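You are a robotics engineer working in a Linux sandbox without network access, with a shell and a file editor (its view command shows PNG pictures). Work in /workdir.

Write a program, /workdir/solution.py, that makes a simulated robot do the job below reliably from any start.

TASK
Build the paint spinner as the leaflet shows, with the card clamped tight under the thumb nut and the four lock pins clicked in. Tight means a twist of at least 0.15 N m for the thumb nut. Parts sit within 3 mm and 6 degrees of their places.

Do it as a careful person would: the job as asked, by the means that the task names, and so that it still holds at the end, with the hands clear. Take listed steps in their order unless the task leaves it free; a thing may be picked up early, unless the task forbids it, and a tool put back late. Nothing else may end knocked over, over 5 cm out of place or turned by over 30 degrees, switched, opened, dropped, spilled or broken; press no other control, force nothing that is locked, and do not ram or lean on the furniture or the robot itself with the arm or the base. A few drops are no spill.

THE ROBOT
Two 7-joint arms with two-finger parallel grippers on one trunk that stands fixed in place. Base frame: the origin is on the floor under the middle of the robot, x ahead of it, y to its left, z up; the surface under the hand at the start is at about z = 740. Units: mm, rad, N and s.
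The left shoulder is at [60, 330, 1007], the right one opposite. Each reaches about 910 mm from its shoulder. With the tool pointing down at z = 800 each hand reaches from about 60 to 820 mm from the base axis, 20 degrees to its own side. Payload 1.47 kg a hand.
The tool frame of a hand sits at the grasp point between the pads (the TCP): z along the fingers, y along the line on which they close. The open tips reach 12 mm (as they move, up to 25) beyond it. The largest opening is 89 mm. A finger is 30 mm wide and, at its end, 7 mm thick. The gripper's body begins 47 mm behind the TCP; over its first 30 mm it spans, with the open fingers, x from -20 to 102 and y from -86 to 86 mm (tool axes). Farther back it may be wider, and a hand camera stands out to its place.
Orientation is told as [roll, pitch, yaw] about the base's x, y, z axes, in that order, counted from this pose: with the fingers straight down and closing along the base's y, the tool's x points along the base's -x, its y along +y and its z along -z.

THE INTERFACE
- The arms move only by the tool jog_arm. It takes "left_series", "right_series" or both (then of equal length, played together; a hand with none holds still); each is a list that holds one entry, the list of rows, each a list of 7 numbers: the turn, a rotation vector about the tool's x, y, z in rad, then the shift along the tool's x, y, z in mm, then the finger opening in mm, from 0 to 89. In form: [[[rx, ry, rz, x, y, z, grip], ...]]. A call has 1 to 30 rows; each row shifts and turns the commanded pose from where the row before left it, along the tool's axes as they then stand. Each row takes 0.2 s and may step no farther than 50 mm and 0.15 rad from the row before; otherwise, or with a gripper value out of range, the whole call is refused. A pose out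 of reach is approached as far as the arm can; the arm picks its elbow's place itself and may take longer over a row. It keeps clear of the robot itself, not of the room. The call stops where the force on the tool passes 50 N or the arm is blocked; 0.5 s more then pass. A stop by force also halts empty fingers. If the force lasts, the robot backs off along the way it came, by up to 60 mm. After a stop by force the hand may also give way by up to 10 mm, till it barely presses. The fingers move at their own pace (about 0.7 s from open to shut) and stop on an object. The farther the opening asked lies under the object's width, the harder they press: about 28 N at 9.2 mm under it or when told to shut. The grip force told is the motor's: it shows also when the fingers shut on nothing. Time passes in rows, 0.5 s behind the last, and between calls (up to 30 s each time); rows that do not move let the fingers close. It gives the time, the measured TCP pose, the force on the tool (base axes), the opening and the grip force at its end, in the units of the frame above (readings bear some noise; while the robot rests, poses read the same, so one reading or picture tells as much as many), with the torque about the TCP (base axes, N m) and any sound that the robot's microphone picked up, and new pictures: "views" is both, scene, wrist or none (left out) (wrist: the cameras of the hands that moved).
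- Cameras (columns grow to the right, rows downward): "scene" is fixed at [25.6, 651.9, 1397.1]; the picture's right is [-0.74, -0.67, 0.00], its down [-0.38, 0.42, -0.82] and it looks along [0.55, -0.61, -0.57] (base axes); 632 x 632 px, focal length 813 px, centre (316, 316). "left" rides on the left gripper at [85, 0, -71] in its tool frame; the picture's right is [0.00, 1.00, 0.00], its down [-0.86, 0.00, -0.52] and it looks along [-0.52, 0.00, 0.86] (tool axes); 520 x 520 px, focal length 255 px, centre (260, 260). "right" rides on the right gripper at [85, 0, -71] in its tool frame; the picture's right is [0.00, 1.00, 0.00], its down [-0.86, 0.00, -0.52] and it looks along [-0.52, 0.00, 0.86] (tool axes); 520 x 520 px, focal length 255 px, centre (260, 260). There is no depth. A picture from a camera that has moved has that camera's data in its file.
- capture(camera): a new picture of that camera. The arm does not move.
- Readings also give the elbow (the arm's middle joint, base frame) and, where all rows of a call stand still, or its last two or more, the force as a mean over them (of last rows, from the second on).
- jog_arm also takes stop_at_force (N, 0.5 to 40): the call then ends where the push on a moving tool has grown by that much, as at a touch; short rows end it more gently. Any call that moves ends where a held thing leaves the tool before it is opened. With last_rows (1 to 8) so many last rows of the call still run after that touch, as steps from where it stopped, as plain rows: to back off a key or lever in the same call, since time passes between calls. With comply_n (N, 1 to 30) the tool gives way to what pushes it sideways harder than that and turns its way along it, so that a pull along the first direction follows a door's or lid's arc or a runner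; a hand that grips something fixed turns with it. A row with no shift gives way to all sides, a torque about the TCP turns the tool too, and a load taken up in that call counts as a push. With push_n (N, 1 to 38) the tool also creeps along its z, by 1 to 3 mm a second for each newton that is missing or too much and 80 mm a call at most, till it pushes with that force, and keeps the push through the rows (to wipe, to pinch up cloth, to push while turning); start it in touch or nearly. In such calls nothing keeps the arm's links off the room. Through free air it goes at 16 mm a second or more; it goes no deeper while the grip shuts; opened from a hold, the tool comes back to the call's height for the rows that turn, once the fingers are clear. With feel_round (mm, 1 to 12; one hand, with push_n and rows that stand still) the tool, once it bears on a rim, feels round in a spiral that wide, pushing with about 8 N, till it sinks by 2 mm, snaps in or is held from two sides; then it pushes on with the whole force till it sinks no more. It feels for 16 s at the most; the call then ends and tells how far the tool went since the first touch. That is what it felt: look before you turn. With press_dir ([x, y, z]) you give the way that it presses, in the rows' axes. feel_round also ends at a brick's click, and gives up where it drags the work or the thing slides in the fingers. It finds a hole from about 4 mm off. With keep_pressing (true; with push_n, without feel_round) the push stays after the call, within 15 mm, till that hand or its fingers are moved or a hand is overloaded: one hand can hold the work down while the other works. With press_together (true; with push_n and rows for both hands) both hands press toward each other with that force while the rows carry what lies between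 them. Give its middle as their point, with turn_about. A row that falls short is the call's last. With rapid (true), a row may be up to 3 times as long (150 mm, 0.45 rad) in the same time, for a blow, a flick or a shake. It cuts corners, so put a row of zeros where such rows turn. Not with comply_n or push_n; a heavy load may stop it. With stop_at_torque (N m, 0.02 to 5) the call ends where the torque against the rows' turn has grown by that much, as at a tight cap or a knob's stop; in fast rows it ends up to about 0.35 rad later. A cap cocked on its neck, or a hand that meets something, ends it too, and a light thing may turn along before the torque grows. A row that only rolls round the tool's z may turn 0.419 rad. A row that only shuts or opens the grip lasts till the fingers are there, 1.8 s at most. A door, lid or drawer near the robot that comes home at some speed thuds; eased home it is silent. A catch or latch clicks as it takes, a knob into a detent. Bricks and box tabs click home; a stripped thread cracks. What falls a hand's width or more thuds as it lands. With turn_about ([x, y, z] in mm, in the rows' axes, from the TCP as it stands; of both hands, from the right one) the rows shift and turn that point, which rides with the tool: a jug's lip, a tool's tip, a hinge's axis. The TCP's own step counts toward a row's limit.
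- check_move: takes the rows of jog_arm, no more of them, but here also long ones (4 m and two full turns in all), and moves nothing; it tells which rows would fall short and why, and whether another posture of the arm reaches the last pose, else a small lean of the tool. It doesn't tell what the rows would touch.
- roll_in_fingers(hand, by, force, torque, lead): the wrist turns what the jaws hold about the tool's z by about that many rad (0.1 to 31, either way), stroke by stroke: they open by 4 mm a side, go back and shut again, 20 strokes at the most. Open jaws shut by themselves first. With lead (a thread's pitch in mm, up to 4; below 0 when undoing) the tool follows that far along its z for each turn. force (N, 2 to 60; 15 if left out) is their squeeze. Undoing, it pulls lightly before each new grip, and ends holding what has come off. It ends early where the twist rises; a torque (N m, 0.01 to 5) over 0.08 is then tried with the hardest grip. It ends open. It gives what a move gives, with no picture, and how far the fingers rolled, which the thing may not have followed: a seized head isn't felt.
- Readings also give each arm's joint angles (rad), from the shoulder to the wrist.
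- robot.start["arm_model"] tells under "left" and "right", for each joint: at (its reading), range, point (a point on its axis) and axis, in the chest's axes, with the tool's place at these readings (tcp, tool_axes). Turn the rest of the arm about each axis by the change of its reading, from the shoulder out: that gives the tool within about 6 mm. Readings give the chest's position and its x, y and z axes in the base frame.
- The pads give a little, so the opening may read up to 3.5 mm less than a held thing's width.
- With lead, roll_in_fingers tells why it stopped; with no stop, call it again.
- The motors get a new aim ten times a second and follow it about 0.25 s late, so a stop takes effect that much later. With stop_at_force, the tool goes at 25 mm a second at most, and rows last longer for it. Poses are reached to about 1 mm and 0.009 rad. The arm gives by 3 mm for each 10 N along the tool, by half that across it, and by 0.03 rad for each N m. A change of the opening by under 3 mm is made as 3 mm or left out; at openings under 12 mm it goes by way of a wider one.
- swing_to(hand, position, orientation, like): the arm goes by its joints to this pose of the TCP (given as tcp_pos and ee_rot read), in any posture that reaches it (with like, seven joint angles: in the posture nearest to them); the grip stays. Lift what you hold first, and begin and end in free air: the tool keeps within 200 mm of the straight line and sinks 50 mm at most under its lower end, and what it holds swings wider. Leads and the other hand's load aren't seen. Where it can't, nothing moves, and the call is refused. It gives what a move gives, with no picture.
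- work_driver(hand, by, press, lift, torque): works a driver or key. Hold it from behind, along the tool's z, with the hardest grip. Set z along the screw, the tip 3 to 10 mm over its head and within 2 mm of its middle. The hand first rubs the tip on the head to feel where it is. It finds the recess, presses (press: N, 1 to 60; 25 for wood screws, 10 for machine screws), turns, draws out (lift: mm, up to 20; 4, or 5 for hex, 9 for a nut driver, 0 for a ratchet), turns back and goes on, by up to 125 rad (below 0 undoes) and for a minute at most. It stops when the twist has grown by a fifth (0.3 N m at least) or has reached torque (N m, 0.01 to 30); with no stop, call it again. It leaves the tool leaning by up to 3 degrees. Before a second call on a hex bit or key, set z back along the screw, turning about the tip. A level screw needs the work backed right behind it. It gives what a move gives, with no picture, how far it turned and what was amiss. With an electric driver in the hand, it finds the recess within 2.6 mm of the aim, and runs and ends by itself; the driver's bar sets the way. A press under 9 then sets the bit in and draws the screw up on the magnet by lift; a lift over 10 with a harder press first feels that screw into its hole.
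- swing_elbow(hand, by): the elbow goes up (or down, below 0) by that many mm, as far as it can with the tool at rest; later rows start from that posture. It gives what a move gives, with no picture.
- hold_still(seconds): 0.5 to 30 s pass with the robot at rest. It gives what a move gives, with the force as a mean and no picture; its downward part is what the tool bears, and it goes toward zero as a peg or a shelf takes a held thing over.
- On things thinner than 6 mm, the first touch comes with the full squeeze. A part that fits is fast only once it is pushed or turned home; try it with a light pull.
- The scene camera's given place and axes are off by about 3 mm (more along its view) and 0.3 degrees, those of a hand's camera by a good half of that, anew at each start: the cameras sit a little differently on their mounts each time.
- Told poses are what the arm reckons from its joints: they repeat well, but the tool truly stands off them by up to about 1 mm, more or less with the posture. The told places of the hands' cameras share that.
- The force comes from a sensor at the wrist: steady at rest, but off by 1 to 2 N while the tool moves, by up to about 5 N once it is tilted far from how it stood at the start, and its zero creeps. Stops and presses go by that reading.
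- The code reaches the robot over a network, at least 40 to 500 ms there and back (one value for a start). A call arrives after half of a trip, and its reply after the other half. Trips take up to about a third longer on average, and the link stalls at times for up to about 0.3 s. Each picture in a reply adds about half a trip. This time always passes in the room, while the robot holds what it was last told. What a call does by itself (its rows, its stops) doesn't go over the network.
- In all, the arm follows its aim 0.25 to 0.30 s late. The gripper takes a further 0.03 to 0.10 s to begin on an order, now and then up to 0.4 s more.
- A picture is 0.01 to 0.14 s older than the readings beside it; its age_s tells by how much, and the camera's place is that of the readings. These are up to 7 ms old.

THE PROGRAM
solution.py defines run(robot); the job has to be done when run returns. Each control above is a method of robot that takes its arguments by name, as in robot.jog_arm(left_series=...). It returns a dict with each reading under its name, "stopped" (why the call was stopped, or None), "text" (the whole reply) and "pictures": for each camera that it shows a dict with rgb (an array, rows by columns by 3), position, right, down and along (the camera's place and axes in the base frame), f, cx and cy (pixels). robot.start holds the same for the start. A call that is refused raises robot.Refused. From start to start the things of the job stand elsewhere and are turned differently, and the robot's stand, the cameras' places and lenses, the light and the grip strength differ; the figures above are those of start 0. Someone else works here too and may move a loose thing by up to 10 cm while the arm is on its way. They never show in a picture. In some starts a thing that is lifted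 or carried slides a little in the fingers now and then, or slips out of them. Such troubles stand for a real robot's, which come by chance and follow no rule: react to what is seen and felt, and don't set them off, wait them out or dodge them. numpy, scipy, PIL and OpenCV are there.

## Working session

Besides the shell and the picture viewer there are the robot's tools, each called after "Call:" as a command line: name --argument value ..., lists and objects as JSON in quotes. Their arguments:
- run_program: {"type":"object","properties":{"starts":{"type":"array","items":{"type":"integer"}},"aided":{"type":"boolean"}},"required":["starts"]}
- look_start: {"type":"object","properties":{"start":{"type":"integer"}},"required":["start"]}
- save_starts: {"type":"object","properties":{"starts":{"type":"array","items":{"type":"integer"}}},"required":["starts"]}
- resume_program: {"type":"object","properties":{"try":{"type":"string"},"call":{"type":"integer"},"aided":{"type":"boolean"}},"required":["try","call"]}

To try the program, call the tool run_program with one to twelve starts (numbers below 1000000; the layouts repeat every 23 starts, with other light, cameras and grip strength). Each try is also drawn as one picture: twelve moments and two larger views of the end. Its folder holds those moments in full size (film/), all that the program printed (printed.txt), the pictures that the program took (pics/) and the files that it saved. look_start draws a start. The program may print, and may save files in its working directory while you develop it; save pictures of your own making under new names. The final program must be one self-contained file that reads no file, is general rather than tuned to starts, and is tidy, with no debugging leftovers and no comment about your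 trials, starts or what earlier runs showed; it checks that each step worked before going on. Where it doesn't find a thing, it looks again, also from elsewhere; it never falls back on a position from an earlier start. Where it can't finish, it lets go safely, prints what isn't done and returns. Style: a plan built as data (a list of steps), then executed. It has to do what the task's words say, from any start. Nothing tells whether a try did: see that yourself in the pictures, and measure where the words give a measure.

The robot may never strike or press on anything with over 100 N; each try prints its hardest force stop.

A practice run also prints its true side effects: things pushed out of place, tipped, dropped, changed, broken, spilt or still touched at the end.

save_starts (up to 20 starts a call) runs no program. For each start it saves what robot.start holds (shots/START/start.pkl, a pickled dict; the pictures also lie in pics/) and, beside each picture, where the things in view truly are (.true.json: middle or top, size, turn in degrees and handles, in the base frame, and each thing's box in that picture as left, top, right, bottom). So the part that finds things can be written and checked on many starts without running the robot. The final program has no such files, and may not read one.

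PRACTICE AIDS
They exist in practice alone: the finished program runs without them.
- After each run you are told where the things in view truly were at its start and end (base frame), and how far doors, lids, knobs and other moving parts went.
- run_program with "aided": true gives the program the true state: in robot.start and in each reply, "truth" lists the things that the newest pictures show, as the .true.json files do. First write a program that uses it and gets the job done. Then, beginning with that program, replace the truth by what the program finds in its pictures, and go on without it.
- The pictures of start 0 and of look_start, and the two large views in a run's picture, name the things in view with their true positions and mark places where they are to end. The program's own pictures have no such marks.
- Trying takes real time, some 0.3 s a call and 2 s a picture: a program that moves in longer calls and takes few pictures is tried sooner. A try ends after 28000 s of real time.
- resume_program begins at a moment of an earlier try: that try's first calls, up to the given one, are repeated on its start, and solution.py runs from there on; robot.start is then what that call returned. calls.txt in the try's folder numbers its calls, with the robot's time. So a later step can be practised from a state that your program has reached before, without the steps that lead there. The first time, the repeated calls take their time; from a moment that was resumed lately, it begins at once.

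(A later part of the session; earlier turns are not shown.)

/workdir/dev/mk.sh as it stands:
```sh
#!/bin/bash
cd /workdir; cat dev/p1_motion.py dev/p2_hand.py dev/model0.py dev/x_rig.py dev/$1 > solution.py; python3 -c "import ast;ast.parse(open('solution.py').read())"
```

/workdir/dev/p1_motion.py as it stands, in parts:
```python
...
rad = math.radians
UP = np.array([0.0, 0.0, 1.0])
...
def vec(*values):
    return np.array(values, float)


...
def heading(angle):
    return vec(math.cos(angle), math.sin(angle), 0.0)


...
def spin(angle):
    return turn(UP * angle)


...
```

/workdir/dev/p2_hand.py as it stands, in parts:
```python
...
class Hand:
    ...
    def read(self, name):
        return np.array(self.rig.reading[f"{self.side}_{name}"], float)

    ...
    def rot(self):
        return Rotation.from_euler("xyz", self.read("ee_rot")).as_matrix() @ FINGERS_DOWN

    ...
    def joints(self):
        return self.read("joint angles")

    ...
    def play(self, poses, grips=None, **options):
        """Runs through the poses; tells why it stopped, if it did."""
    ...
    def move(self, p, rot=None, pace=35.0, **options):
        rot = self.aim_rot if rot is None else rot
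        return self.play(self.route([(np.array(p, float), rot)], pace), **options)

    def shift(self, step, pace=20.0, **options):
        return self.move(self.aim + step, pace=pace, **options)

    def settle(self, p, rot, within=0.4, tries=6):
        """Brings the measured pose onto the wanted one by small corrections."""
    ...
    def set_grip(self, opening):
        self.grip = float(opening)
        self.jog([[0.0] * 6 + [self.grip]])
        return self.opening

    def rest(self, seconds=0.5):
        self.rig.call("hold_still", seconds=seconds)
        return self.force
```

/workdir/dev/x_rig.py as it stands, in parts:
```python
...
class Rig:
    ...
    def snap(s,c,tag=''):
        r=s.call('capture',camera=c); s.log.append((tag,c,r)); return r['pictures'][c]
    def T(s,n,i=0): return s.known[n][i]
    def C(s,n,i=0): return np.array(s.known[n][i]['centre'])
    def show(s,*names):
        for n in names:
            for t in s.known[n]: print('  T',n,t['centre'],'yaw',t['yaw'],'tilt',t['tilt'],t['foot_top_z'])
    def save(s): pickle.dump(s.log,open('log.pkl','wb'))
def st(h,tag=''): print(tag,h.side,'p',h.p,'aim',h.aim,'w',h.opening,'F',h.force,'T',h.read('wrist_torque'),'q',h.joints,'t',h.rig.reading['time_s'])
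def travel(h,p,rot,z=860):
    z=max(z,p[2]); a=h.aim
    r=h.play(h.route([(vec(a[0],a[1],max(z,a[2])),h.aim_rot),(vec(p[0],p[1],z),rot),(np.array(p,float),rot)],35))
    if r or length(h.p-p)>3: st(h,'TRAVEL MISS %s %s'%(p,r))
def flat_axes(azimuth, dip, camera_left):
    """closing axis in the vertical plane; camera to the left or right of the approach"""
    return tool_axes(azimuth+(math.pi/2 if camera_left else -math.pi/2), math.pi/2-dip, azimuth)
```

Call:
resume_program --try "010_start0" --call 161 --aided true

```text
start 0: the program ran to its end; ended at 341 s after 81 calls; force stops 0; side effects: spinner card is still touched; spinner nut is still touched; spinner tub is still touched; picture: runs/011_start0/film.png
truly, at the start (base frame, mm): spinner base middle [703.0, -13.0, 768.0], turned -8.0 degrees; drip tub middle [736.0, 238.0, 755.0], turned -9.0 degrees; thrust bearing middle [594.0, -88.0, 745.0], turned -36.0 degrees; spinner platter middle [525.0, 309.0, 757.0], turned 142.0 degrees; spin card middle [536.0, -204.0, 759.0], turned -71.0 degrees; splash collar middle [743.0, -207.0, 759.0], turned -75.0 degrees; thumb nut middle [425.0, -183.0, 747.0], turned -18.0 degrees; lock pin middle [597.0, -41.0, 747.0], turned 59.0 degrees; lock pin middle [804.0, 14.0, 747.0], turned -4.0 degrees; lock pin middle [611.0, -310.0, 747.0], turned 108.0 degrees; lock pin middle [499.0, 202.0, 747.0], turned -105.0 degrees; platter rest middle [505.0, 125.0, 749.0], turned -90.0 degrees; card rest middle [536.0, -204.0, 749.0], turned -71.0 degrees; pin holder middle [505.0, -50.0, 748.0], turned -90.0 degrees
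truly, at the end (base frame, mm): spinner base middle [622.0, 75.0, 768.0], turned -3.0 degrees; drip tub middle [624.0, 61.0, 793.0], turned -5.0 degrees; thrust bearing middle [622.0, 75.0, 779.0], turned -37.0 degrees; spinner platter middle [622.0, 70.0, 806.0], turned 179.0 degrees; spin card middle [622.0, 68.0, 806.0], turned -50.0 degrees; splash collar middle [743.0, -207.0, 759.0], turned -75.0 degrees; thumb nut middle [622.0, 62.0, 824.0], turned -93.0 degrees; lock pin middle [597.0, -41.0, 747.0], turned 59.0 degrees; lock pin middle [804.0, 14.0, 747.0], turned -4.0 degrees; lock pin middle [611.0, -310.0, 747.0], turned 108.0 degrees; pin holder middle [505.0, -50.0, 748.0], turned -90.0 degrees; platter rest middle [505.0, 125.0, 749.0], turned -90.0 degrees; card rest middle [536.0, -204.0, 749.0], turned -71.0 degrees; spinner leaflet middle [946.0, -50.0, 873.0], turned -89.0 degrees
81.2
    dT [0.01 0.02 0.04] R F [ 0.9  2.4 13. ]
  T thumb nut [621.0, 59.0, 821.0] yaw 9.0 tilt 10 [811.0, 831.0]
  T spinner platter [620.0, 62.0, 802.0] yaw -180.0 tilt 10 [776.0, 829.0]
   [jog_arm 296.1] left hand out of reach, approached as far as the arm can: row 3 (row 3: joint 7 at its end (1 is at the shoulder); short by 0.0 mm and 0.087 rad)
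turned left p [619.6  57.4 841.7] aim [619.6  57.4 841.7] w 33.2 F [-0.8 -8.8  3.4] T [-0.13  0.09  0.02] q [-0.36  1.52  1.73  1.42 -1.55  1.73 -3.06] t 296.1
    dT [0.13 0.05 0.04] R F [-0.4 -0.3 14.3]
  T thumb nut [620.0, 56.0, 821.0] yaw 10.0 tilt 15 [809.0, 833.0]
  T spinner platter [620.0, 61.0, 803.0] yaw -179.0 tilt 15 [773.0, 833.0]
   [jog_arm 310.7] left hand out of reach, approached as far as the arm can: row 3 (row 3: joint 7 at its end (1 is at the shoulder); short by 0.0 mm and 0.087 rad)
turned left p [619.8  59.  841. ] aim [619.8  59.  841. ] w 32.0 F [ -3.5 -11.   -0.1] T [-0.12  0.07 -0.02] q [-0.36  1.52  1.73  1.42 -1.54  1.73 -3.06] t 310.7
    dT [-0.06  0.02  0.04] R F [ 1.2  0.8 15. ]
  T thumb nut [622.0, 56.0, 824.0] yaw -12.0 tilt 12 [812.0, 836.0]
  T spinner platter [620.0, 62.0, 804.0] yaw -179.0 tilt 17 [771.0, 837.0]
   [jog_arm 325.5] left hand out of reach, approached as far as the arm can: row 3 (row 3: joint 7 at its end (1 is at the shoulder); short by 0.0 mm and 0.087 rad)
turned left p [619.   58.5 838.4] aim [619.   58.5 838.4] w 33.6 F [ -2.2 -14.8   4.6] T [-0.19  0.1   0.  ] q [-0.36  1.52  1.72  1.42 -1.54  1.73 -3.06] t 325.5
    dT [ 0.2   0.   -0.01] R F [ 0.6 -0.8 12.9]
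  T thumb nut [620.0, 56.0, 822.0] yaw -161.0 tilt 21 [808.0, 836.0]
  T spinner platter [620.0, 63.0, 805.0] yaw -177.0 tilt 21 [771.0, 839.0]
   [jog_arm 340.3] stopped in row 2 (left hand): the torque grew by the amount asked; the commanded pose is now the measured one
turned left p [620.5  62.  839.2] aim [620.5  62.  839.2] w 34.8 F [ 2.6 -0.4 -0.2] T [ 0.22 -0.14 -0.01] q [-0.36  1.5   1.7   1.42 -1.52  1.71 -2.31] t 340.3
    dT [ 0.29 -0.2  -0.04] R F [ 0.3  2.3 14.8]
  T thumb nut [622.0, 62.0, 823.0] yaw -93.0 tilt 23 [810.0, 837.0]
  T spinner platter [622.0, 70.0, 806.0] yaw 179.0 tilt 23 [770.0, 841.0]
  T thumb nut [622.0, 62.0, 824.0] yaw -93.0 tilt 23 [810.0, 837.0]
  T spinner platter [622.0, 70.0, 806.0] yaw 179.0 tilt 23 [770.0, 841.0]
  T spin card [622.0, 68.0, 806.0] yaw -50.0 tilt 23 [777.0, 835.0]
  T spinner base [622.0, 75.0, 768.0] yaw -3.0 tilt 0 [740.0, 796.0]
```

```bash
cd /workdir; cut -c1-200 runs/011_start0/printed.txt | head -24
```

```text
 left p [619.8  60.  841.4] aim [619.8  60.  841.4] w 47.6 F [ 0.2 -0.3 -0.2] T [ 0.04  0.02 -0.01] q [ 0.17  0.67  0.36  1.5  -0.27  1.02 -0.93] t 235.4
 left p [620.4  60.  840.7] aim [620.   60.  841.5] w 39.6 F [ 0.  -0.2  0.1] T [ 0.04 -0.01  0.  ] q [-0.04  0.75  0.66  1.49 -0.5   1.07 -2.58] t 242.3
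above right p [620.1  -6.3 821.9] aim [619.51  -6.   821.92] w 0.0 F [-0.4 -0.2 -0.6] T [ 0.1  -0.01 -0.07] q [ 0.45  0.85 -0.33  1.66  1.71  1.41 -0.86] t 255.6
   [jog_arm 260.0] stopped in row 12 (right hand): the force on the tool changed by as much as was asked; the commanded pose now lies on the row's line, as far along as the tool got
touch right p [620.2  -6.  810.6] aim [620.2  -6.  810.6] w 0.0 F [-0.4 -0.3  0.7] T [ 0.08 -0.01 -0.1 ] q [ 0.45  0.88 -0.33  1.64  1.72  1.41 -0.87] t 260.0
[ 0.2   0.07 -3.85]
press right p [621.7  -6.5 806.3] aim [620.2  -6.  810.6] w 0.0 F [-3.  -2.9 13.9] T [0.28 0.05 0.06] q [ 0.43  0.9  -0.32  1.63  1.72  1.42 -0.89] t 262.1
press right p [621.8  -6.4 806.3] aim [620.2  -6.  810.6] w 0.0 F [-2.8 -2.9 13.5] T [ 0.27 -0.03  0.  ] q [ 0.43  0.9  -0.32  1.63  1.72  1.42 -0.89] t 263.7
  T thumb nut [621.0, 54.0, 822.0] yaw 69.0 tilt 12 [810.0, 833.0]
  T spinner platter [621.0, 58.0, 803.0] yaw 179.0 tilt 12 [775.0, 831.0]
  T spin card [620.0, 58.0, 804.0] yaw -51.0 tilt 12 [788.0, 819.0]
  T spinner base [620.0, 60.0, 768.0] yaw 0.0 tilt 0 [740.0, 796.0]
   [jog_arm 266.7] left hand out of reach, approached as far as the arm can: row 3 (row 3: joint 7 at its end (1 is at the shoulder); short by 0.0 mm and 0.087 rad)
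turned left p [618.7  56.5 842.7] aim [618.7  56.5 842.7] w 32.0 F [ 1.2 -7.2 -0.1] T [-0.09 -0.03 -0.04] q [-0.35  1.54  1.75  1.42 -1.57  1.75 -3.06] t 266.7
    dT [-0.02 -0.08 -0.04] R F [-1.  -1.4 12.5]
  T thumb nut [621.0, 54.0, 821.0] yaw 19.0 tilt 12 [810.0, 833.0]
  T spinner platter [620.0, 58.0, 803.0] yaw 180.0 tilt 12 [775.0, 830.0]
   [jog_arm 281.2] left hand out of reach, approached as far as the arm can: row 3 (row 3: joint 7 at its end (1 is at the shoulder); short by 0.0 mm and 0.087 rad)
turned left p [619.5  60.  842.4] aim [619.5  60.  842.4] w 32.8 F [ -1.7 -11.9  -0.5] T [-0.11  0.12 -0.01] q [-0.36  1.54  1.75  1.42 -1.56  1.75 -3.06] t 281.2
    dT [0.01 0.02 0.04] R F [ 0.9  2.4 13. ]
  T thumb nut [621.0, 59.0, 821.0] yaw 9.0 tilt 10 [811.0, 831.0]
  T spinner platter [620.0, 62.0, 802.0] yaw -180.0 tilt 10 [776.0, 829.0]
   [jog_arm 296.1] left hand out of reach, approached as far as the arm can: row 3 (row 3: joint 7 at its end (1 is at the shoulder); short by 0.0 mm and 0.087 rad)
turned left p [619.6  57.4 841.7] aim [619.6  57.4 841.7] w 33.2 F [-0.8 -8.8  3.4] T [-0.13  0.09  0.02] q [-0.36  1.52  1.73  1.42 -1.55  1.73 -3.06] t 296.1
```

```bash
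cd /workdir; cat > dev/e9.py <<'EOF'
def run(robot):
    g=Rig(robot); L,R=g.hands['left'],g.hands['right']
    g.snap('scene'); W=g.C('spinner base'); st(L)
    L.set_grip(39)
    def roll(a,**k):
        n=math.ceil(abs(a)/k.pop('step',0.4)); rot=L.aim_rot
        return L.play([(L.aim,rot@spin(a*i/n)) for i in range(1,n+1)],**k)
    roll(L.joints[6]-2.7); st(L)
    R.set_grip(0); az=rad(90); d=heading(az); dip=rad(16); rot=flat_axes(az,dip,False); n=math.sin(dip)*d+math.cos(dip)*UP
    corner=vec(W[0],W[1],801.5)-44.5*d
    p=corner+6.5*n-24.3*rot[:,2]
    travel(R,p-50*d+15*UP,rot,900); R.move(p+4*UP,pace=10,stop_at_force=4); R.settle(p+4*UP,rot); st(R,'above'); R.rest(); f0=R.force
    z=841.5; home=L.aim_rot
    for i in range(10):
        L.settle(vec(620,60,z),home,within=0.5); L.set_grip(0); t0=L.read('wrist_torque'); st(L,'gripped')
        R.shift(-8*UP,pace=1,stop_at_force=2); print('touch',R.p-p,R.force-f0); R.shift(-2*UP); R.rest(); print('press',R.p-p,R.force-f0); g.snap('right'); g.show('thumb nut','spinner platter','spin card')
        r=roll(5.4,stop_at_torque=0.08); st(L,'turned'); print('    dT',L.read('wrist_torque')-t0,'R F',R.force-f0)
        g.show('thumb nut','spinner platter','spin card')
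        if r: break
        R.move(p+4*UP)
        L.set_grip(39); roll(-5.4); z-=1.5
    g.snap('scene','end'); g.snap('right','end'); g.snap('left','end'); g.show('thumb nut','spinner platter','spin card','spinner base')
    g.save()
EOF
dev/mk.sh e9.py
```

```text
(no output)
```

Call:
resume_program --try "010_start0" --call 161 --aided true

```text
start 0: the program ran to its end; ended at 374 s after 102 calls; force stops 0; side effects: spinner nut is still touched; picture: runs/012_start0/film.png
truly, at the start (base frame, mm): spinner base middle [703.0, -13.0, 768.0], turned -8.0 degrees; drip tub middle [736.0, 238.0, 755.0], turned -9.0 degrees; thrust bearing middle [594.0, -88.0, 745.0], turned -36.0 degrees; spinner platter middle [525.0, 309.0, 757.0], turned 142.0 degrees; spin card middle [536.0, -204.0, 759.0], turned -71.0 degrees; splash collar middle [743.0, -207.0, 759.0], turned -75.0 degrees; thumb nut middle [425.0, -183.0, 747.0], turned -18.0 degrees; lock pin middle [597.0, -41.0, 747.0], turned 59.0 degrees; lock pin middle [804.0, 14.0, 747.0], turned -4.0 degrees; lock pin middle [611.0, -310.0, 747.0], turned 108.0 degrees; lock pin middle [499.0, 202.0, 747.0], turned -105.0 degrees; platter rest middle [505.0, 125.0, 749.0], turned -90.0 degrees; card rest middle [536.0, -204.0, 749.0], turned -71.0 degrees; pin holder middle [505.0, -50.0, 748.0], turned -90.0 degrees
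truly, at the end (base frame, mm): spinner base middle [620.0, 60.0, 768.0], turned 0.0 degrees; drip tub middle [620.0, 60.0, 777.0], turned 0.0 degrees; thrust bearing middle [620.0, 60.0, 779.0], turned -38.0 degrees; spinner platter middle [620.0, 61.0, 801.0], turned 175.0 degrees; spin card middle [621.0, 61.0, 802.0], turned -56.0 degrees; splash collar middle [743.0, -207.0, 759.0], turned -75.0 degrees; thumb nut middle [620.0, 61.0, 810.0], turned 74.0 degrees; lock pin middle [597.0, -41.0, 747.0], turned 59.0 degrees; lock pin middle [804.0, 14.0, 747.0], turned -4.0 degrees; lock pin middle [499.0, 202.0, 747.0], turned -105.0 degrees; pin holder middle [505.0, -50.0, 748.0], turned -90.0 degrees; platter rest middle [505.0, 125.0, 749.0], turned -90.0 degrees; spinner leaflet middle [946.0, -50.0, 873.0], turned -89.0 degrees
5.0]
gripped left p [620.2  60.2 834. ] aim [619.93  60.14 833.72] w 32.4 F [ 0.4 -0.3 -0.3] T [0.05 0.03 0.  ] q [ 0.71  0.68 -0.34  1.5   0.24  1.    2.4 ] t 349.0
   [jog_arm 350.9] stopped in row 7 (right hand): the force on the tool changed by as much as was asked; the commanded pose now lies on the row's line, as far along as the tool got
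touch [-0.5   0.27 -0.05] [0.4 0.2 1.2]
press [-0.3   0.37 -0.45] [-0.7 -0.3  3.3]
  T thumb nut [620.0, 60.0, 813.0] yaw -31.0 tilt 0 [805.0, 821.0]
  T spinner platter [620.0, 61.0, 801.0] yaw 178.0 tilt 0 [784.0, 818.0]
  T spin card [621.0, 61.0, 802.0] yaw -54.0 tilt 0 [801.0, 803.0]
turned left p [620.   60.2 832.7] aim [619.93  60.14 833.72] w 32.4 F [ 0.3 -0.6 -0.1] T [0.18 0.06 0.02] q [-0.03  0.77  0.65  1.49 -0.51  1.07 -2.56] t 356.9
    dT [0.13 0.03 0.02] R F [-0.4  0.4  3.5]
  T thumb nut [620.0, 61.0, 811.0] yaw 19.0 tilt 1 [804.0, 819.0]
  T spinner platter [620.0, 61.0, 801.0] yaw 178.0 tilt 1 [783.0, 819.0]
  T spin card [621.0, 61.0, 802.0] yaw -53.0 tilt 1 [800.0, 803.0]
gripped left p [620.   60.1 832. ] aim [619.93  59.86 833.13] w 31.6 F [-0.1 -0.3  0. ] T [ 0.03  0.   -0.01] q [ 0.71  0.68 -0.34  1.51  0.25  1.    2.4 ] t 365.5
   [jog_arm 367.5] stopped in row 7 (right hand): the force on the tool changed by as much as was asked; the commanded pose now lies on the row's line, as far along as the tool got
touch [ 0.    0.27 -0.05] [0.5 0.5 0.8]
press [ 0.1   0.27 -0.35] [-0.4 -0.3  3.6]
  T thumb nut [620.0, 60.0, 811.0] yaw 19.0 tilt 0 [804.0, 819.0]
  T spinner platter [620.0, 60.0, 801.0] yaw 178.0 tilt 0 [784.0, 818.0]
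  T spin card [621.0, 61.0, 802.0] yaw -53.0 tilt 0 [801.0, 803.0]
   [jog_arm 373.9] stopped in row 14 (left hand): the torque grew by the amount asked; the commanded pose is now the measured one
turned left p [620.4  60.2 831. ] aim [620.4  60.2 831. ] w 31.6 F [-0.2 -0.3 -0.6] T [ 0.06  0.08 -0.02] q [-0.02  0.77  0.64  1.49 -0.5   1.06 -2.49] t 373.9
    dT [ 0.03  0.08 -0.01] R F [ 0.9 -0.1  0.7]
  T thumb nut [620.0, 60.0, 810.0] yaw 74.0 tilt 1 [802.0, 818.0]
  T spinner platter [620.0, 61.0, 801.0] yaw 175.0 tilt 1 [783.0, 819.0]
  T spin card [621.0, 61.0, 802.0] yaw -56.0 tilt 1 [800.0, 803.0]
  T thumb nut [620.0, 61.0, 810.0] yaw 74.0 tilt 1 [802.0, 818.0]
  T spinner platter [620.0, 61.0, 801.0] yaw 175.0 tilt 1 [783.0, 819.0]
  T spin card [621.0, 61.0, 802.0] yaw -56.0 tilt 1 [800.0, 803.0]
  T spinner base [620.0, 60.0, 768.0] yaw 0.0 tilt 0 [740.0, 796.0]
```

```bash
cd /workdir; cut -c1-170 runs/012_start0/printed.txt | grep -v "force on the tool changed" | head -48
```

```text
 left p [619.8  60.  841.3] aim [619.8  60.  841.3] w 47.6 F [ 0.2 -0.3 -0.2] T [ 0.04  0.02 -0.01] q [ 0.17  0.67  0.36  1.5  -0.27  1.02 -0.93] t 235.4
 left p [620.4  60.3 841.6] aim [619.8  60.  841.3] w 38.8 F [-0.4 -0.5  0.1] T [ 0.06 -0.07  0.01] q [ 0.68  0.67 -0.31  1.5   0.22  1.02  2.42] t 239.2
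above right p [620.1  -7.  818.1] aim [619.72  -6.14 819.06] w 0.0 F [-0.4 -0.3 -0.5] T [ 0.08 -0.01 -0.07] q [ 0.45  0.86 -0.33  1.66  1.72  1.41 -0.87] t 252.5
gripped left p [620.3  60.1 841.8] aim [620.35  60.21 841.92] w 31.2 F [ 0.  -0.2 -0.4] T [ 0.04 -0.02  0.  ] q [ 0.69  0.67 -0.31  1.5   0.21  1.01  2.42] t 256.2
touch [0.5  0.07 0.05] [ 0.3 -0.3  1.2]
press [ 0.3  -0.03 -0.25] [1.  0.3 3. ]
  T thumb nut [620.0, 60.0, 820.0] yaw 75.0 tilt 0 [813.0, 828.0]
  T spinner platter [620.0, 61.0, 801.0] yaw 178.0 tilt 0 [784.0, 818.0]
  T spin card [620.0, 60.0, 802.0] yaw -53.0 tilt 0 [801.0, 803.0]
turned left p [620.3  60.2 840.6] aim [620.35  60.21 841.92] w 31.2 F [ 0.4 -1.  -0.3] T [0.13 0.02 0.02] q [-0.04  0.76  0.67  1.48 -0.51  1.08 -2.56] t 264.8
    dT [0.09 0.04 0.02] R F [-0.2 -0.2  3.8]
  T thumb nut [620.0, 61.0, 819.0] yaw 125.0 tilt 0 [811.0, 827.0]
  T spinner platter [620.0, 61.0, 801.0] yaw 177.0 tilt 0 [784.0, 818.0]
  T spin card [620.0, 60.0, 802.0] yaw -53.0 tilt 0 [801.0, 803.0]
gripped left p [619.8  59.8 840.5] aim [620.  60. 840.] w 32.0 F [ 0.2 -0.5  0.1] T [ 0.   -0.01  0.  ] q [ 0.69  0.67 -0.32  1.5   0.22  1.02  2.42] t 271.8
touch [0.1  0.27 0.05] [0.2 0.1 0.7]
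press [ 0.2   0.27 -0.35] [-0.2 -0.6  3.1]
  T thumb nut [620.0, 60.0, 819.0] yaw 125.0 tilt 0 [811.0, 827.0]
  T spinner platter [620.0, 61.0, 801.0] yaw 177.0 tilt 0 [784.0, 818.0]
  T spin card [620.0, 61.0, 802.0] yaw -53.0 tilt 0 [801.0, 803.0]
turned left p [620.2  60.  839.2] aim [620.  60. 840.] w 32.0 F [ 1.  -0.5 -0.4] T [ 0.12 -0.01  0.  ] q [-0.03  0.76  0.66  1.48 -0.51  1.09 -2.56] t 279.1
    dT [0.12 0.   0.  ] R F [ 0.2 -0.4  2.9]
  T thumb nut [620.0, 60.0, 818.0] yaw 176.0 tilt 1 [810.0, 825.0]
  T spinner platter [620.0, 61.0, 801.0] yaw 177.0 tilt 1 [784.0, 819.0]
  T spin card [620.0, 61.0, 802.0] yaw -53.0 tilt 1 [800.0, 803.0]
gripped left p [619.8  60.2 838.3] aim [620.    60.35 838.01] w 32.4 F [ 0.6 -0.2 -0.2] T [0.04 0.03 0.  ] q [ 0.7   0.67 -0.33  1.5   0.23  1.01  2.41] t 288.7
touch [-0.1  -0.33  0.05] [0.4 0.  1. ]
press [ 0.1  -0.23 -0.35] [-0.4 -0.3  3.1]
  T thumb nut [620.0, 60.0, 817.0] yaw 177.0 tilt 0 [810.0, 825.0]
  T spinner platter [620.0, 61.0, 801.0] yaw 178.0 tilt 0 [784.0, 818.0]
  T spin card [620.0, 61.0, 802.0] yaw -53.0 tilt 0 [801.0, 803.0]
turned left p [619.7  60.1 837. ] aim [620.    60.35 838.01] w 32.4 F [ 1.3 -1.7 -0.4] T [0.16 0.02 0.02] q [-0.03  0.76  0.66  1.48 -0.51  1.08 -2.57] t 297.2
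    dT [ 0.12 -0.01  0.02] R F [-0.3 -0.2  3.1]
  T thumb nut [620.0, 60.0, 816.0] yaw -133.0 tilt 1 [808.0, 824.0]
  T spinner platter [620.0, 61.0, 801.0] yaw 178.0 tilt 1 [783.0, 819.0]
  T spin card [620.0, 61.0, 802.0] yaw -52.0 tilt 1 [800.0, 804.0]
gripped left p [620.1  60.1 836.9] aim [620.14  60.21 837.21] w 31.6 F [-0.4 -0.6  0.2] T [ 0.04 -0.01 -0.01] q [ 0.7   0.67 -0.33  1.51  0.24  1.    2.4 ] t 309.7
touch [ 0.1  -0.03 -0.05] [0.2 0.1 0.5]
press [ 0.3  -0.03 -0.35] [-0.5 -0.5  2.8]
  T thumb nut [620.0, 61.0, 816.0] yaw -133.0 tilt 0 [808.0, 824.0]
  T spinner platter [620.0, 61.0, 801.0] yaw 178.0 tilt 0 [784.0, 818.0]
  T spin card [620.0, 61.0, 802.0] yaw -53.0 tilt 0 [801.0, 803.0]
turned left p [620.2  60.1 835.7] aim [620.14  60.21 837.21] w 31.6 F [ 1.2 -1.3 -0.1] T [ 0.2  -0.01  0.01] q [-0.03  0.76  0.66  1.49 -0.51  1.07 -2.57] t 318.5
    dT [0.16 0.   0.02] R F [-0.3 -0.3  3.3]
  T thumb nut [620.0, 61.0, 815.0] yaw -83.0 tilt 0 [807.0, 822.0]
  T spinner platter [620.0, 61.0, 801.0] yaw 178.0 tilt 0 [784.0, 818.0]
  T spin card [620.0, 61.0, 802.0] yaw -53.0 tilt 0 [801.0, 803.0]
gripped left p [619.8  59.9 835.3] aim [619.79  60.07 835.36] w 32.0 F [ 0.  -0.2 -0.5] T [ 0.04 -0.01  0.  ] q [ 0.71  0.67 -0.33  1.51  0.24  1.    2.41] t 331.0
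```

```bash
cd /workdir; tail -1 runs/012_start0/calls.txt; cat > dev/e10.py <<'EOF'
def run(robot):
    g=Rig(robot); L,R=g.hands['left'],g.hands['right']
    g.snap('scene'); W=g.C('spinner base'); st(L); st(R)
    def roll(a,**k):
        n=math.ceil(abs(a)/k.pop('step',0.4)); rot=L.aim_rot
        return L.play([(L.aim,rot@spin(a*i/n)) for i in range(1,n+1)],**k)
    R.shift(4*UP); L.set_grip(39); roll(-3.); L.settle(L.aim,L.aim_rot); L.rest(); t0=L.read('wrist_torque'); f0=R.force; L.set_grip(0); st(L)
    L.shift(-4*UP,pace=1); L.rest(); st(L)
    R.shift(-8*UP,pace=1,stop_at_force=2); R.shift(-5*UP,pace=1); R.rest(); print('hold',R.force-f0); st(L)
    for i in range(14):
        roll(0.06); L.rest(); print(i,'yaw %.1f'%math.degrees(L.read('ee_rot')[2]),'T',L.read('wrist_torque')-t0,'F',L.force,'R',R.force-f0,'w',L.opening,[ (g.T(n)['yaw'],g.T(n)['tilt']) for n in ('thumb nut','spinner platter','spin card','spinner base')])
        if abs((L.read('wrist_torque')-t0)[2])>0.45: break
    L.set_grip(39); R.shift(8*UP); g.snap('left','end'); g.show('thumb nut','spinner platter','spin card','spinner base')
    R.shift(-50*heading(rad(90))+20*UP); L.shift(60*UP)
    g.save()
EOF
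dev/mk.sh e10.py
```

```text
263 374.1 s capture
```

Call:
resume_program --try "012_start0" --call 263 --aided true

```text
start 0: the program ran to its end; ended at 420 s after 46 calls; force stops 0; side effects: none; picture: runs/013_start0/film.png
truly, at the start (base frame, mm): spinner base middle [703.0, -13.0, 768.0], turned -8.0 degrees; drip tub middle [736.0, 238.0, 755.0], turned -9.0 degrees; thrust bearing middle [594.0, -88.0, 745.0], turned -36.0 degrees; spinner platter middle [525.0, 309.0, 757.0], turned 142.0 degrees; spin card middle [536.0, -204.0, 759.0], turned -71.0 degrees; splash collar middle [743.0, -207.0, 759.0], turned -75.0 degrees; thumb nut middle [425.0, -183.0, 747.0], turned -18.0 degrees; lock pin middle [597.0, -41.0, 747.0], turned 59.0 degrees; lock pin middle [804.0, 14.0, 747.0], turned -4.0 degrees; lock pin middle [611.0, -310.0, 747.0], turned 108.0 degrees; lock pin middle [499.0, 202.0, 747.0], turned -105.0 degrees; platter rest middle [505.0, 125.0, 749.0], turned -90.0 degrees; card rest middle [536.0, -204.0, 749.0], turned -71.0 degrees; pin holder middle [505.0, -50.0, 748.0], turned -90.0 degrees
truly, at the end (base frame, mm): spinner base middle [620.0, 61.0, 768.0], turned 0.0 degrees; drip tub middle [620.0, 61.0, 777.0], turned 0.0 degrees; thrust bearing middle [620.0, 61.0, 779.0], turned -43.0 degrees; spinner platter middle [620.0, 61.0, 801.0], turned 148.0 degrees; spin card middle [621.0, 62.0, 802.0], turned -82.0 degrees; splash collar middle [743.0, -207.0, 759.0], turned -75.0 degrees; thumb nut middle [620.0, 61.0, 810.0], turned 29.0 degrees; lock pin middle [597.0, -41.0, 747.0], turned 59.0 degrees; lock pin middle [804.0, 14.0, 747.0], turned -4.0 degrees; lock pin middle [611.0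, -310.0, 747.0], turned 108.0 degrees; lock pin middle [499.0, 202.0, 747.0], turned -105.0 degrees; pin holder middle [505.0, -50.0, 748.0], turned -90.0 degrees; card rest middle [536.0, -204.0, 749.0], turned -71.0 degrees; platter rest middle [505.0, 125.0, 749.0], turned -90.0 degrees; spinner leaflet middle [946.0, -50.0, 873.0], turned -89.0 degrees
  60.   827.  ] w 32.4 F [-2.7  1.3  6.6] T [0.08 0.12 0.  ] q [ 0.39  0.66  0.08  1.51 -0.08  0.98  0.27] t 384.4
   [jog_arm 386.1] stopped in row 6 (right hand): the force on the tool changed by as much as was asked; the commanded pose now lies on the row's line, as far along as the tool got
hold [-3.1 -2.1  7.8]
 left p [620.6  59.9 831.3] aim [620.61  60.   827.  ] w 32.4 F [ 1.6 -0.2  0. ] T [0.28 0.01 0.1 ] q [ 0.39  0.66  0.08  1.5  -0.08  0.99  0.28] t 388.8
0 yaw 164.0 T [ 0.28 -0.05  0.1 ] F [ 1.3 -0.3 -0.1] R [-2.8 -1.9  7.8] w 32.4 [(71.0, 1), (175.0, 1), (-56.0, 1), (0.0, 0)]
1 yaw 160.8 T [ 0.22 -0.07  0.13] F [ 1.4 -0.9 -0.3] R [-3.1 -2.1  7.4] w 32.4 [(68.0, 1), (175.0, 1), (-56.0, 1), (0.0, 0)]
2 yaw 157.1 T [ 0.23 -0.1   0.14] F [ 1.4 -1.  -0.3] R [-3.1 -1.8  7.3] w 32.4 [(64.0, 2), (174.0, 2), (-57.0, 2), (0.0, 0)]
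3 yaw 153.8 T [ 0.28 -0.08  0.15] F [ 1.2 -1.  -0.4] R [-3.9 -1.2  6.9] w 32.4 [(61.0, 2), (172.0, 2), (-59.0, 2), (0.0, 0)]
4 yaw 150.4 T [ 0.24 -0.09  0.17] F [ 1.1 -1.1 -0.1] R [-4.  -1.1  6.7] w 32.4 [(58.0, 2), (171.0, 2), (-60.0, 2), (0.0, 0)]
5 yaw 146.8 T [ 0.2  -0.04  0.19] F [ 0.9 -1.5 -0.4] R [-4.1 -1.2  6.3] w 32.4 [(54.0, 3), (169.0, 3), (-61.0, 3), (0.0, 0)]
6 yaw 143.2 T [ 0.14 -0.14  0.19] F [ 2.5 -2.1 -0.4] R [-4.3 -1.1  6.4] w 32.4 [(51.0, 3), (167.0, 3), (-63.0, 3), (0.0, 0)]
7 yaw 139.8 T [ 0.09 -0.1   0.19] F [ 2.1 -1.8  0.2] R [-4.2 -1.   6.3] w 32.4 [(48.0, 3), (165.0, 3), (-66.0, 3), (0.0, 0)]
8 yaw 136.4 T [ 0.14 -0.08  0.15] F [ 2.  -2.2  0.6] R [-3.2 -0.5  5.8] w 32.4 [(44.0, 3), (161.0, 3), (-69.0, 3), (0.0, 0)]
9 yaw 133.1 T [ 0.14 -0.12  0.19] F [ 2.3 -2.8  0.3] R [-4.3 -0.8  6. ] w 32.4 [(41.0, 4), (158.0, 4), (-72.0, 4), (0.0, 0)]
10 yaw 129.4 T [ 0.12 -0.12  0.19] F [ 2.3 -2.4  0.3] R [-4.1 -1.1  5.8] w 32.4 [(38.0, 4), (156.0, 4), (-74.0, 4), (0.0, 0)]
11 yaw 126.0 T [ 0.08 -0.13  0.16] F [ 2.3 -2.4  0.5] R [-3.7 -1.1  5.3] w 32.4 [(35.0, 5), (154.0, 5), (-76.0, 5), (0.0, 0)]
12 yaw 122.8 T [ 0.06 -0.12  0.17] F [ 1.9 -2.4  0.5] R [-3.8 -1.2  5.5] w 32.4 [(31.0, 4), (151.0, 4), (-79.0, 4), (0.0, 0)]
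13 yaw 119.2 T [ 0.03 -0.06  0.14] F [ 1.4 -2.4  0.3] R [-3.1 -0.9  5.2] w 32.4 [(28.0, 5), (147.0, 5), (-83.0, 5), (0.0, 0)]
  T thumb nut [620.0, 61.0, 810.0] yaw 29.0 tilt 0 [802.0, 817.0]
  T spinner platter [620.0, 61.0, 801.0] yaw 148.0 tilt 0 [784.0, 818.0]
  T spin card [621.0, 62.0, 802.0] yaw -82.0 tilt 0 [801.0, 802.0]
  T spinner base [620.0, 61.0, 768.0] yaw 0.0 tilt 0 [740.0, 796.0]
```

```bash
cd /workdir && ls && ls dev runs && cat dev/p1_motion.py dev/p2_hand.py
```

```text
dev
pics
runs
shots
solution.py
start0
tmp
dev:
e1.py
e10.py
e2.py
e3.py
e4.py
e5.py
e6.py
e7.py
e8.py
e9.py
lib0.py
mk.sh
model0.py
mont.py
p1_motion.py
p2_hand.py
showlog.py
t_kin.py
vt.py
x_rig.py

runs:
003_start2
004_start0
005_start0
006_start0
007_start0
008_start0
009_start0
010_start0
011_start0
012_start0
013_start0
import math

import cv2
import numpy as np
from scipy.spatial.transform import Rotation

rad = math.radians
UP = np.array([0.0, 0.0, 1.0])
FINGERS_DOWN = np.diag([-1.0, 1.0, -1.0])
SIDES = ("left", "right")


class Trouble(Exception):
    """A step did not work."""


# ---------------------------------------------------------------- geometry

def vec(*values):
    return np.array(values, float)


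def length(v):
    return float(np.linalg.norm(v))


def unit(v):
    return np.asarray(v, float) / max(length(v), 1e-9)


def heading(angle):
    return vec(math.cos(angle), math.sin(angle), 0.0)


def bearing_of(v):
    return math.atan2(v[1], v[0])


def wrap(angle, period=2 * math.pi):
    return (angle + period / 2) % period - period / 2


def turn(rotvec):
    return cv2.Rodrigues(np.asarray(rotvec, float))[0]


def rotvec_of(matrix):
    return Rotation.from_matrix(matrix).as_rotvec()


def spin(angle):
    return turn(UP * angle)


def turn_between(a, b):
    """The smallest turn that takes direction a to direction b."""
    axis = np.cross(unit(a), unit(b))
    return turn(unit(axis) * math.atan2(length(axis), float(unit(a) @ unit(b))))


def tool_axes(camera_side, lean=0.0, lean_to=None):
    """Fingers down with the camera toward camera_side, then leant to point toward lean_to."""
    toward = heading(camera_side if lean_to is None else lean_to)
    return turn(np.cross(toward, UP) * lean) @ spin(camera_side + math.pi) @ FINGERS_DOWN


def tip_reach(opening):
    """How far the fingertips stand beyond the TCP."""
    return math.sqrt(55.0 ** 2 - (opening / 2 - 9.5) ** 2) - 30.0


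class Chain:
    """The kinematics of one arm."""

    def __init__(self, model, chest, chest_axes):
        axes = np.array(chest_axes, float)
        self.zero = np.array(model["at"], float)
        self.low, self.high = np.array(model["range"], float).T
        self.points = np.array(model["point"], float) @ axes + chest
        self.axes = np.array([unit(a) for a in model["axis"]]) @ axes
        self.tcp = np.array(model["tcp"], float) @ axes + chest
        u, _, vt = np.linalg.svd((np.array(model["tool_axes"], float) @ axes).T)
        self.tool = u @ vt
        self.shoulder = self.points[0]

    def forward(self, q):
        rot, shift = np.eye(3), np.zeros(3)
        points, axes = np.empty((7, 3)), np.empty((7, 3))
        for i in range(7):
            points[i], axes[i] = rot @ self.points[i] + shift, rot @ self.axes[i]
            rot = turn(axes[i] * (q[i] - self.zero[i])) @ rot
            shift = points[i] - rot @ self.points[i]
        return rot @ self.tcp + shift, rot @ self.tool, points, axes

    def solve(self, q, p, rot, rounds=12, tidy=0.0):
        """Joint angles near q for a pose, and by how many mm they miss it."""
        q = np.array(q, float)
        for _ in range(rounds):
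            at, axes_now, points, axes = self.forward(q)
            error = np.r_[(p - at) / 300, cv2.Rodrigues(rot @ axes_now.T)[0].ravel()]
            if length(error) < 1e-3 and not tidy:
                break
            jac = np.vstack([np.cross(axes, at - points).T / 300, axes.T])
            inverse = jac.T @ np.linalg.inv(jac @ jac.T + 1e-3 * np.eye(6))
            step = inverse @ error
            if tidy:
                wish = np.zeros(7)
                wish[2] = -tidy * q[2]
                step += wish - inverse @ (jac @ wish)
            q = q + step * min(1.0, 0.5 / max(np.abs(step).max(), 1e-9))
            q[:6] = np.clip(q[:6], self.low[:6], self.high[:6])
        return q, 300 * length(error)

    def posture(self, p, rot):
        """The elbow-up joint angles for a pose, and by how many mm they miss it."""
        side = np.sign(self.axes[0][2])
        wrist = p - 200 * rot[:, 2] - self.shoulder
        q = vec(side * bearing_of(wrist), 0.5, 0.0, 1.6, 0.0, 1.0, 0.0)
        at, start = self.forward(q)[:2]
        lean = turn_between(start[:, 2], rot[:, 2])
        roll = rotvec_of((lean @ start).T @ rot)[2]
        q[6] += roll * np.sign(self.axes[6] @ self.tool[:, 2])
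        q, miss = self.solve(q, p, rot, rounds=25, tidy=0.3)
        q[6] = wrap(q[6])
        return q, miss


# ---------------------------------------------------------------- moving a hand

class Hand:
    """One arm with its gripper: keeps the commanded pose and turns poses into rows."""

    def __init__(self, rig, side):
        self.rig, self.side = rig, side
        start = rig.reading
        self.chain = Chain(start["arm_model"][side], np.array(start["chest position"]),
                           start["chest axes"])
        self.grip = 89.0
        self.take_over()

    def read(self, name):
        return np.array(self.rig.reading[f"{self.side}_{name}"], float)

    @property
    def p(self):
        return self.read("tcp_pos")

    @property
    def rot(self):
        return Rotation.from_euler("xyz", self.read("ee_rot")).as_matrix() @ FINGERS_DOWN

    @property
    def joints(self):
        return self.read("joint angles")

    @property
    def opening(self):
        return float(self.read("grip_width"))

    @property
    def force(self):
        return self.read("force")

    def take_over(self):
        self.aim, self.aim_rot = self.p, self.rot

    def route(self, stops, pace, swing=0.13):
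        """Poses for rows through the stops, rolling the way round that the last joint allows."""
        poses, p0, rot0, q = [], self.aim, self.aim_rot, self.joints
        for p1, rot1 in stops:
            lean = rotvec_of(turn_between(rot0[:, 2], rot1[:, 2]))
            short = rotvec_of((turn(lean) @ rot0).T @ rot1)[2]
            best = None
            for roll in (short, short - math.copysign(2 * math.pi, short)):
                count = max(1, math.ceil(max(length(p1 - p0) / pace,
                                             math.hypot(length(lean), roll) / swing)))
                leg = [(p0 + (p1 - p0) * t, turn(lean * t) @ rot0 @ spin(roll * t))
                       for t in np.arange(1, count + 1) / count]
                end, over = q, 0.0
                for pose in leg[len(leg) - 1::-3][::-1]:
                    end = self.chain.solve(end, *pose, rounds=5)[0]
                    over = max(over, abs(end[6]) - self.chain.high[6])
                if best is None or over < best[0]:
                    best = over, leg, end
                if over < 0.02 or abs(short) < 0.2:
                    break
            poses += best[1]
            p0, rot0, q = p1, rot1, best[2]
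        return poses

    def rows_for(self, poses, grips=None):
        rows, p0, rot0 = [], self.aim, self.aim_rot
        for i, (p1, rot1) in enumerate(poses):
            grip = self.grip if grips is None else grips[i]
            rows.append([float(v) for v in (*rotvec_of(rot0.T @ rot1), *(rot0.T @ (p1 - p0)), grip)])
            p0, rot0 = p1, rot1
        return rows

    def jog(self, rows, **options):
        return self.rig.call("jog_arm", **{self.side + "_series": [rows]}, **options)

    def play(self, poses, grips=None, **options):
        """Runs through the poses; tells why it stopped, if it did."""
        for first in range(0, len(poses), 30):
            part = poses[first:first + 30]
            reply = self.jog(self.rows_for(part, grips and grips[first:first + 30]), **options)
            self.aim, self.aim_rot = part[-1]
            if grips:
                self.grip = grips[first + len(part) - 1]
            astray = (length(self.p - self.aim) > 8 or
                      length(rotvec_of(self.rot.T @ self.aim_rot)) > 0.04)
            if reply["stopped"] or astray or "push_n" in options or "comply_n" in options:
                self.take_over()
            if reply["stopped"]:
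                return reply["stopped"]
        return None

    def move(self, p, rot=None, pace=35.0, **options):
        rot = self.aim_rot if rot is None else rot
        return self.play(self.route([(np.array(p, float), rot)], pace), **options)

    def shift(self, step, pace=20.0, **options):
        return self.move(self.aim + step, pace=pace, **options)

    def settle(self, p, rot, within=0.4, tries=6):
        """Brings the measured pose onto the wanted one by small corrections."""
        self.move(p, rot, pace=15.0)
        for _ in range(tries):
            miss, twist = p - self.p, rotvec_of(rot @ self.rot.T)
            if length(miss[:2]) < within and abs(miss[2]) < 2 * within and length(twist) < 0.005:
                return
            self.move(self.aim + 0.7 * miss, turn(0.7 * twist) @ self.aim_rot)

        self.grip = float(opening)
        self.jog([[0.0] * 6 + [self.grip]])
        return self.opening

    def rest(self, seconds=0.5):
        self.rig.call("hold_still", seconds=seconds)
        return self.force
```

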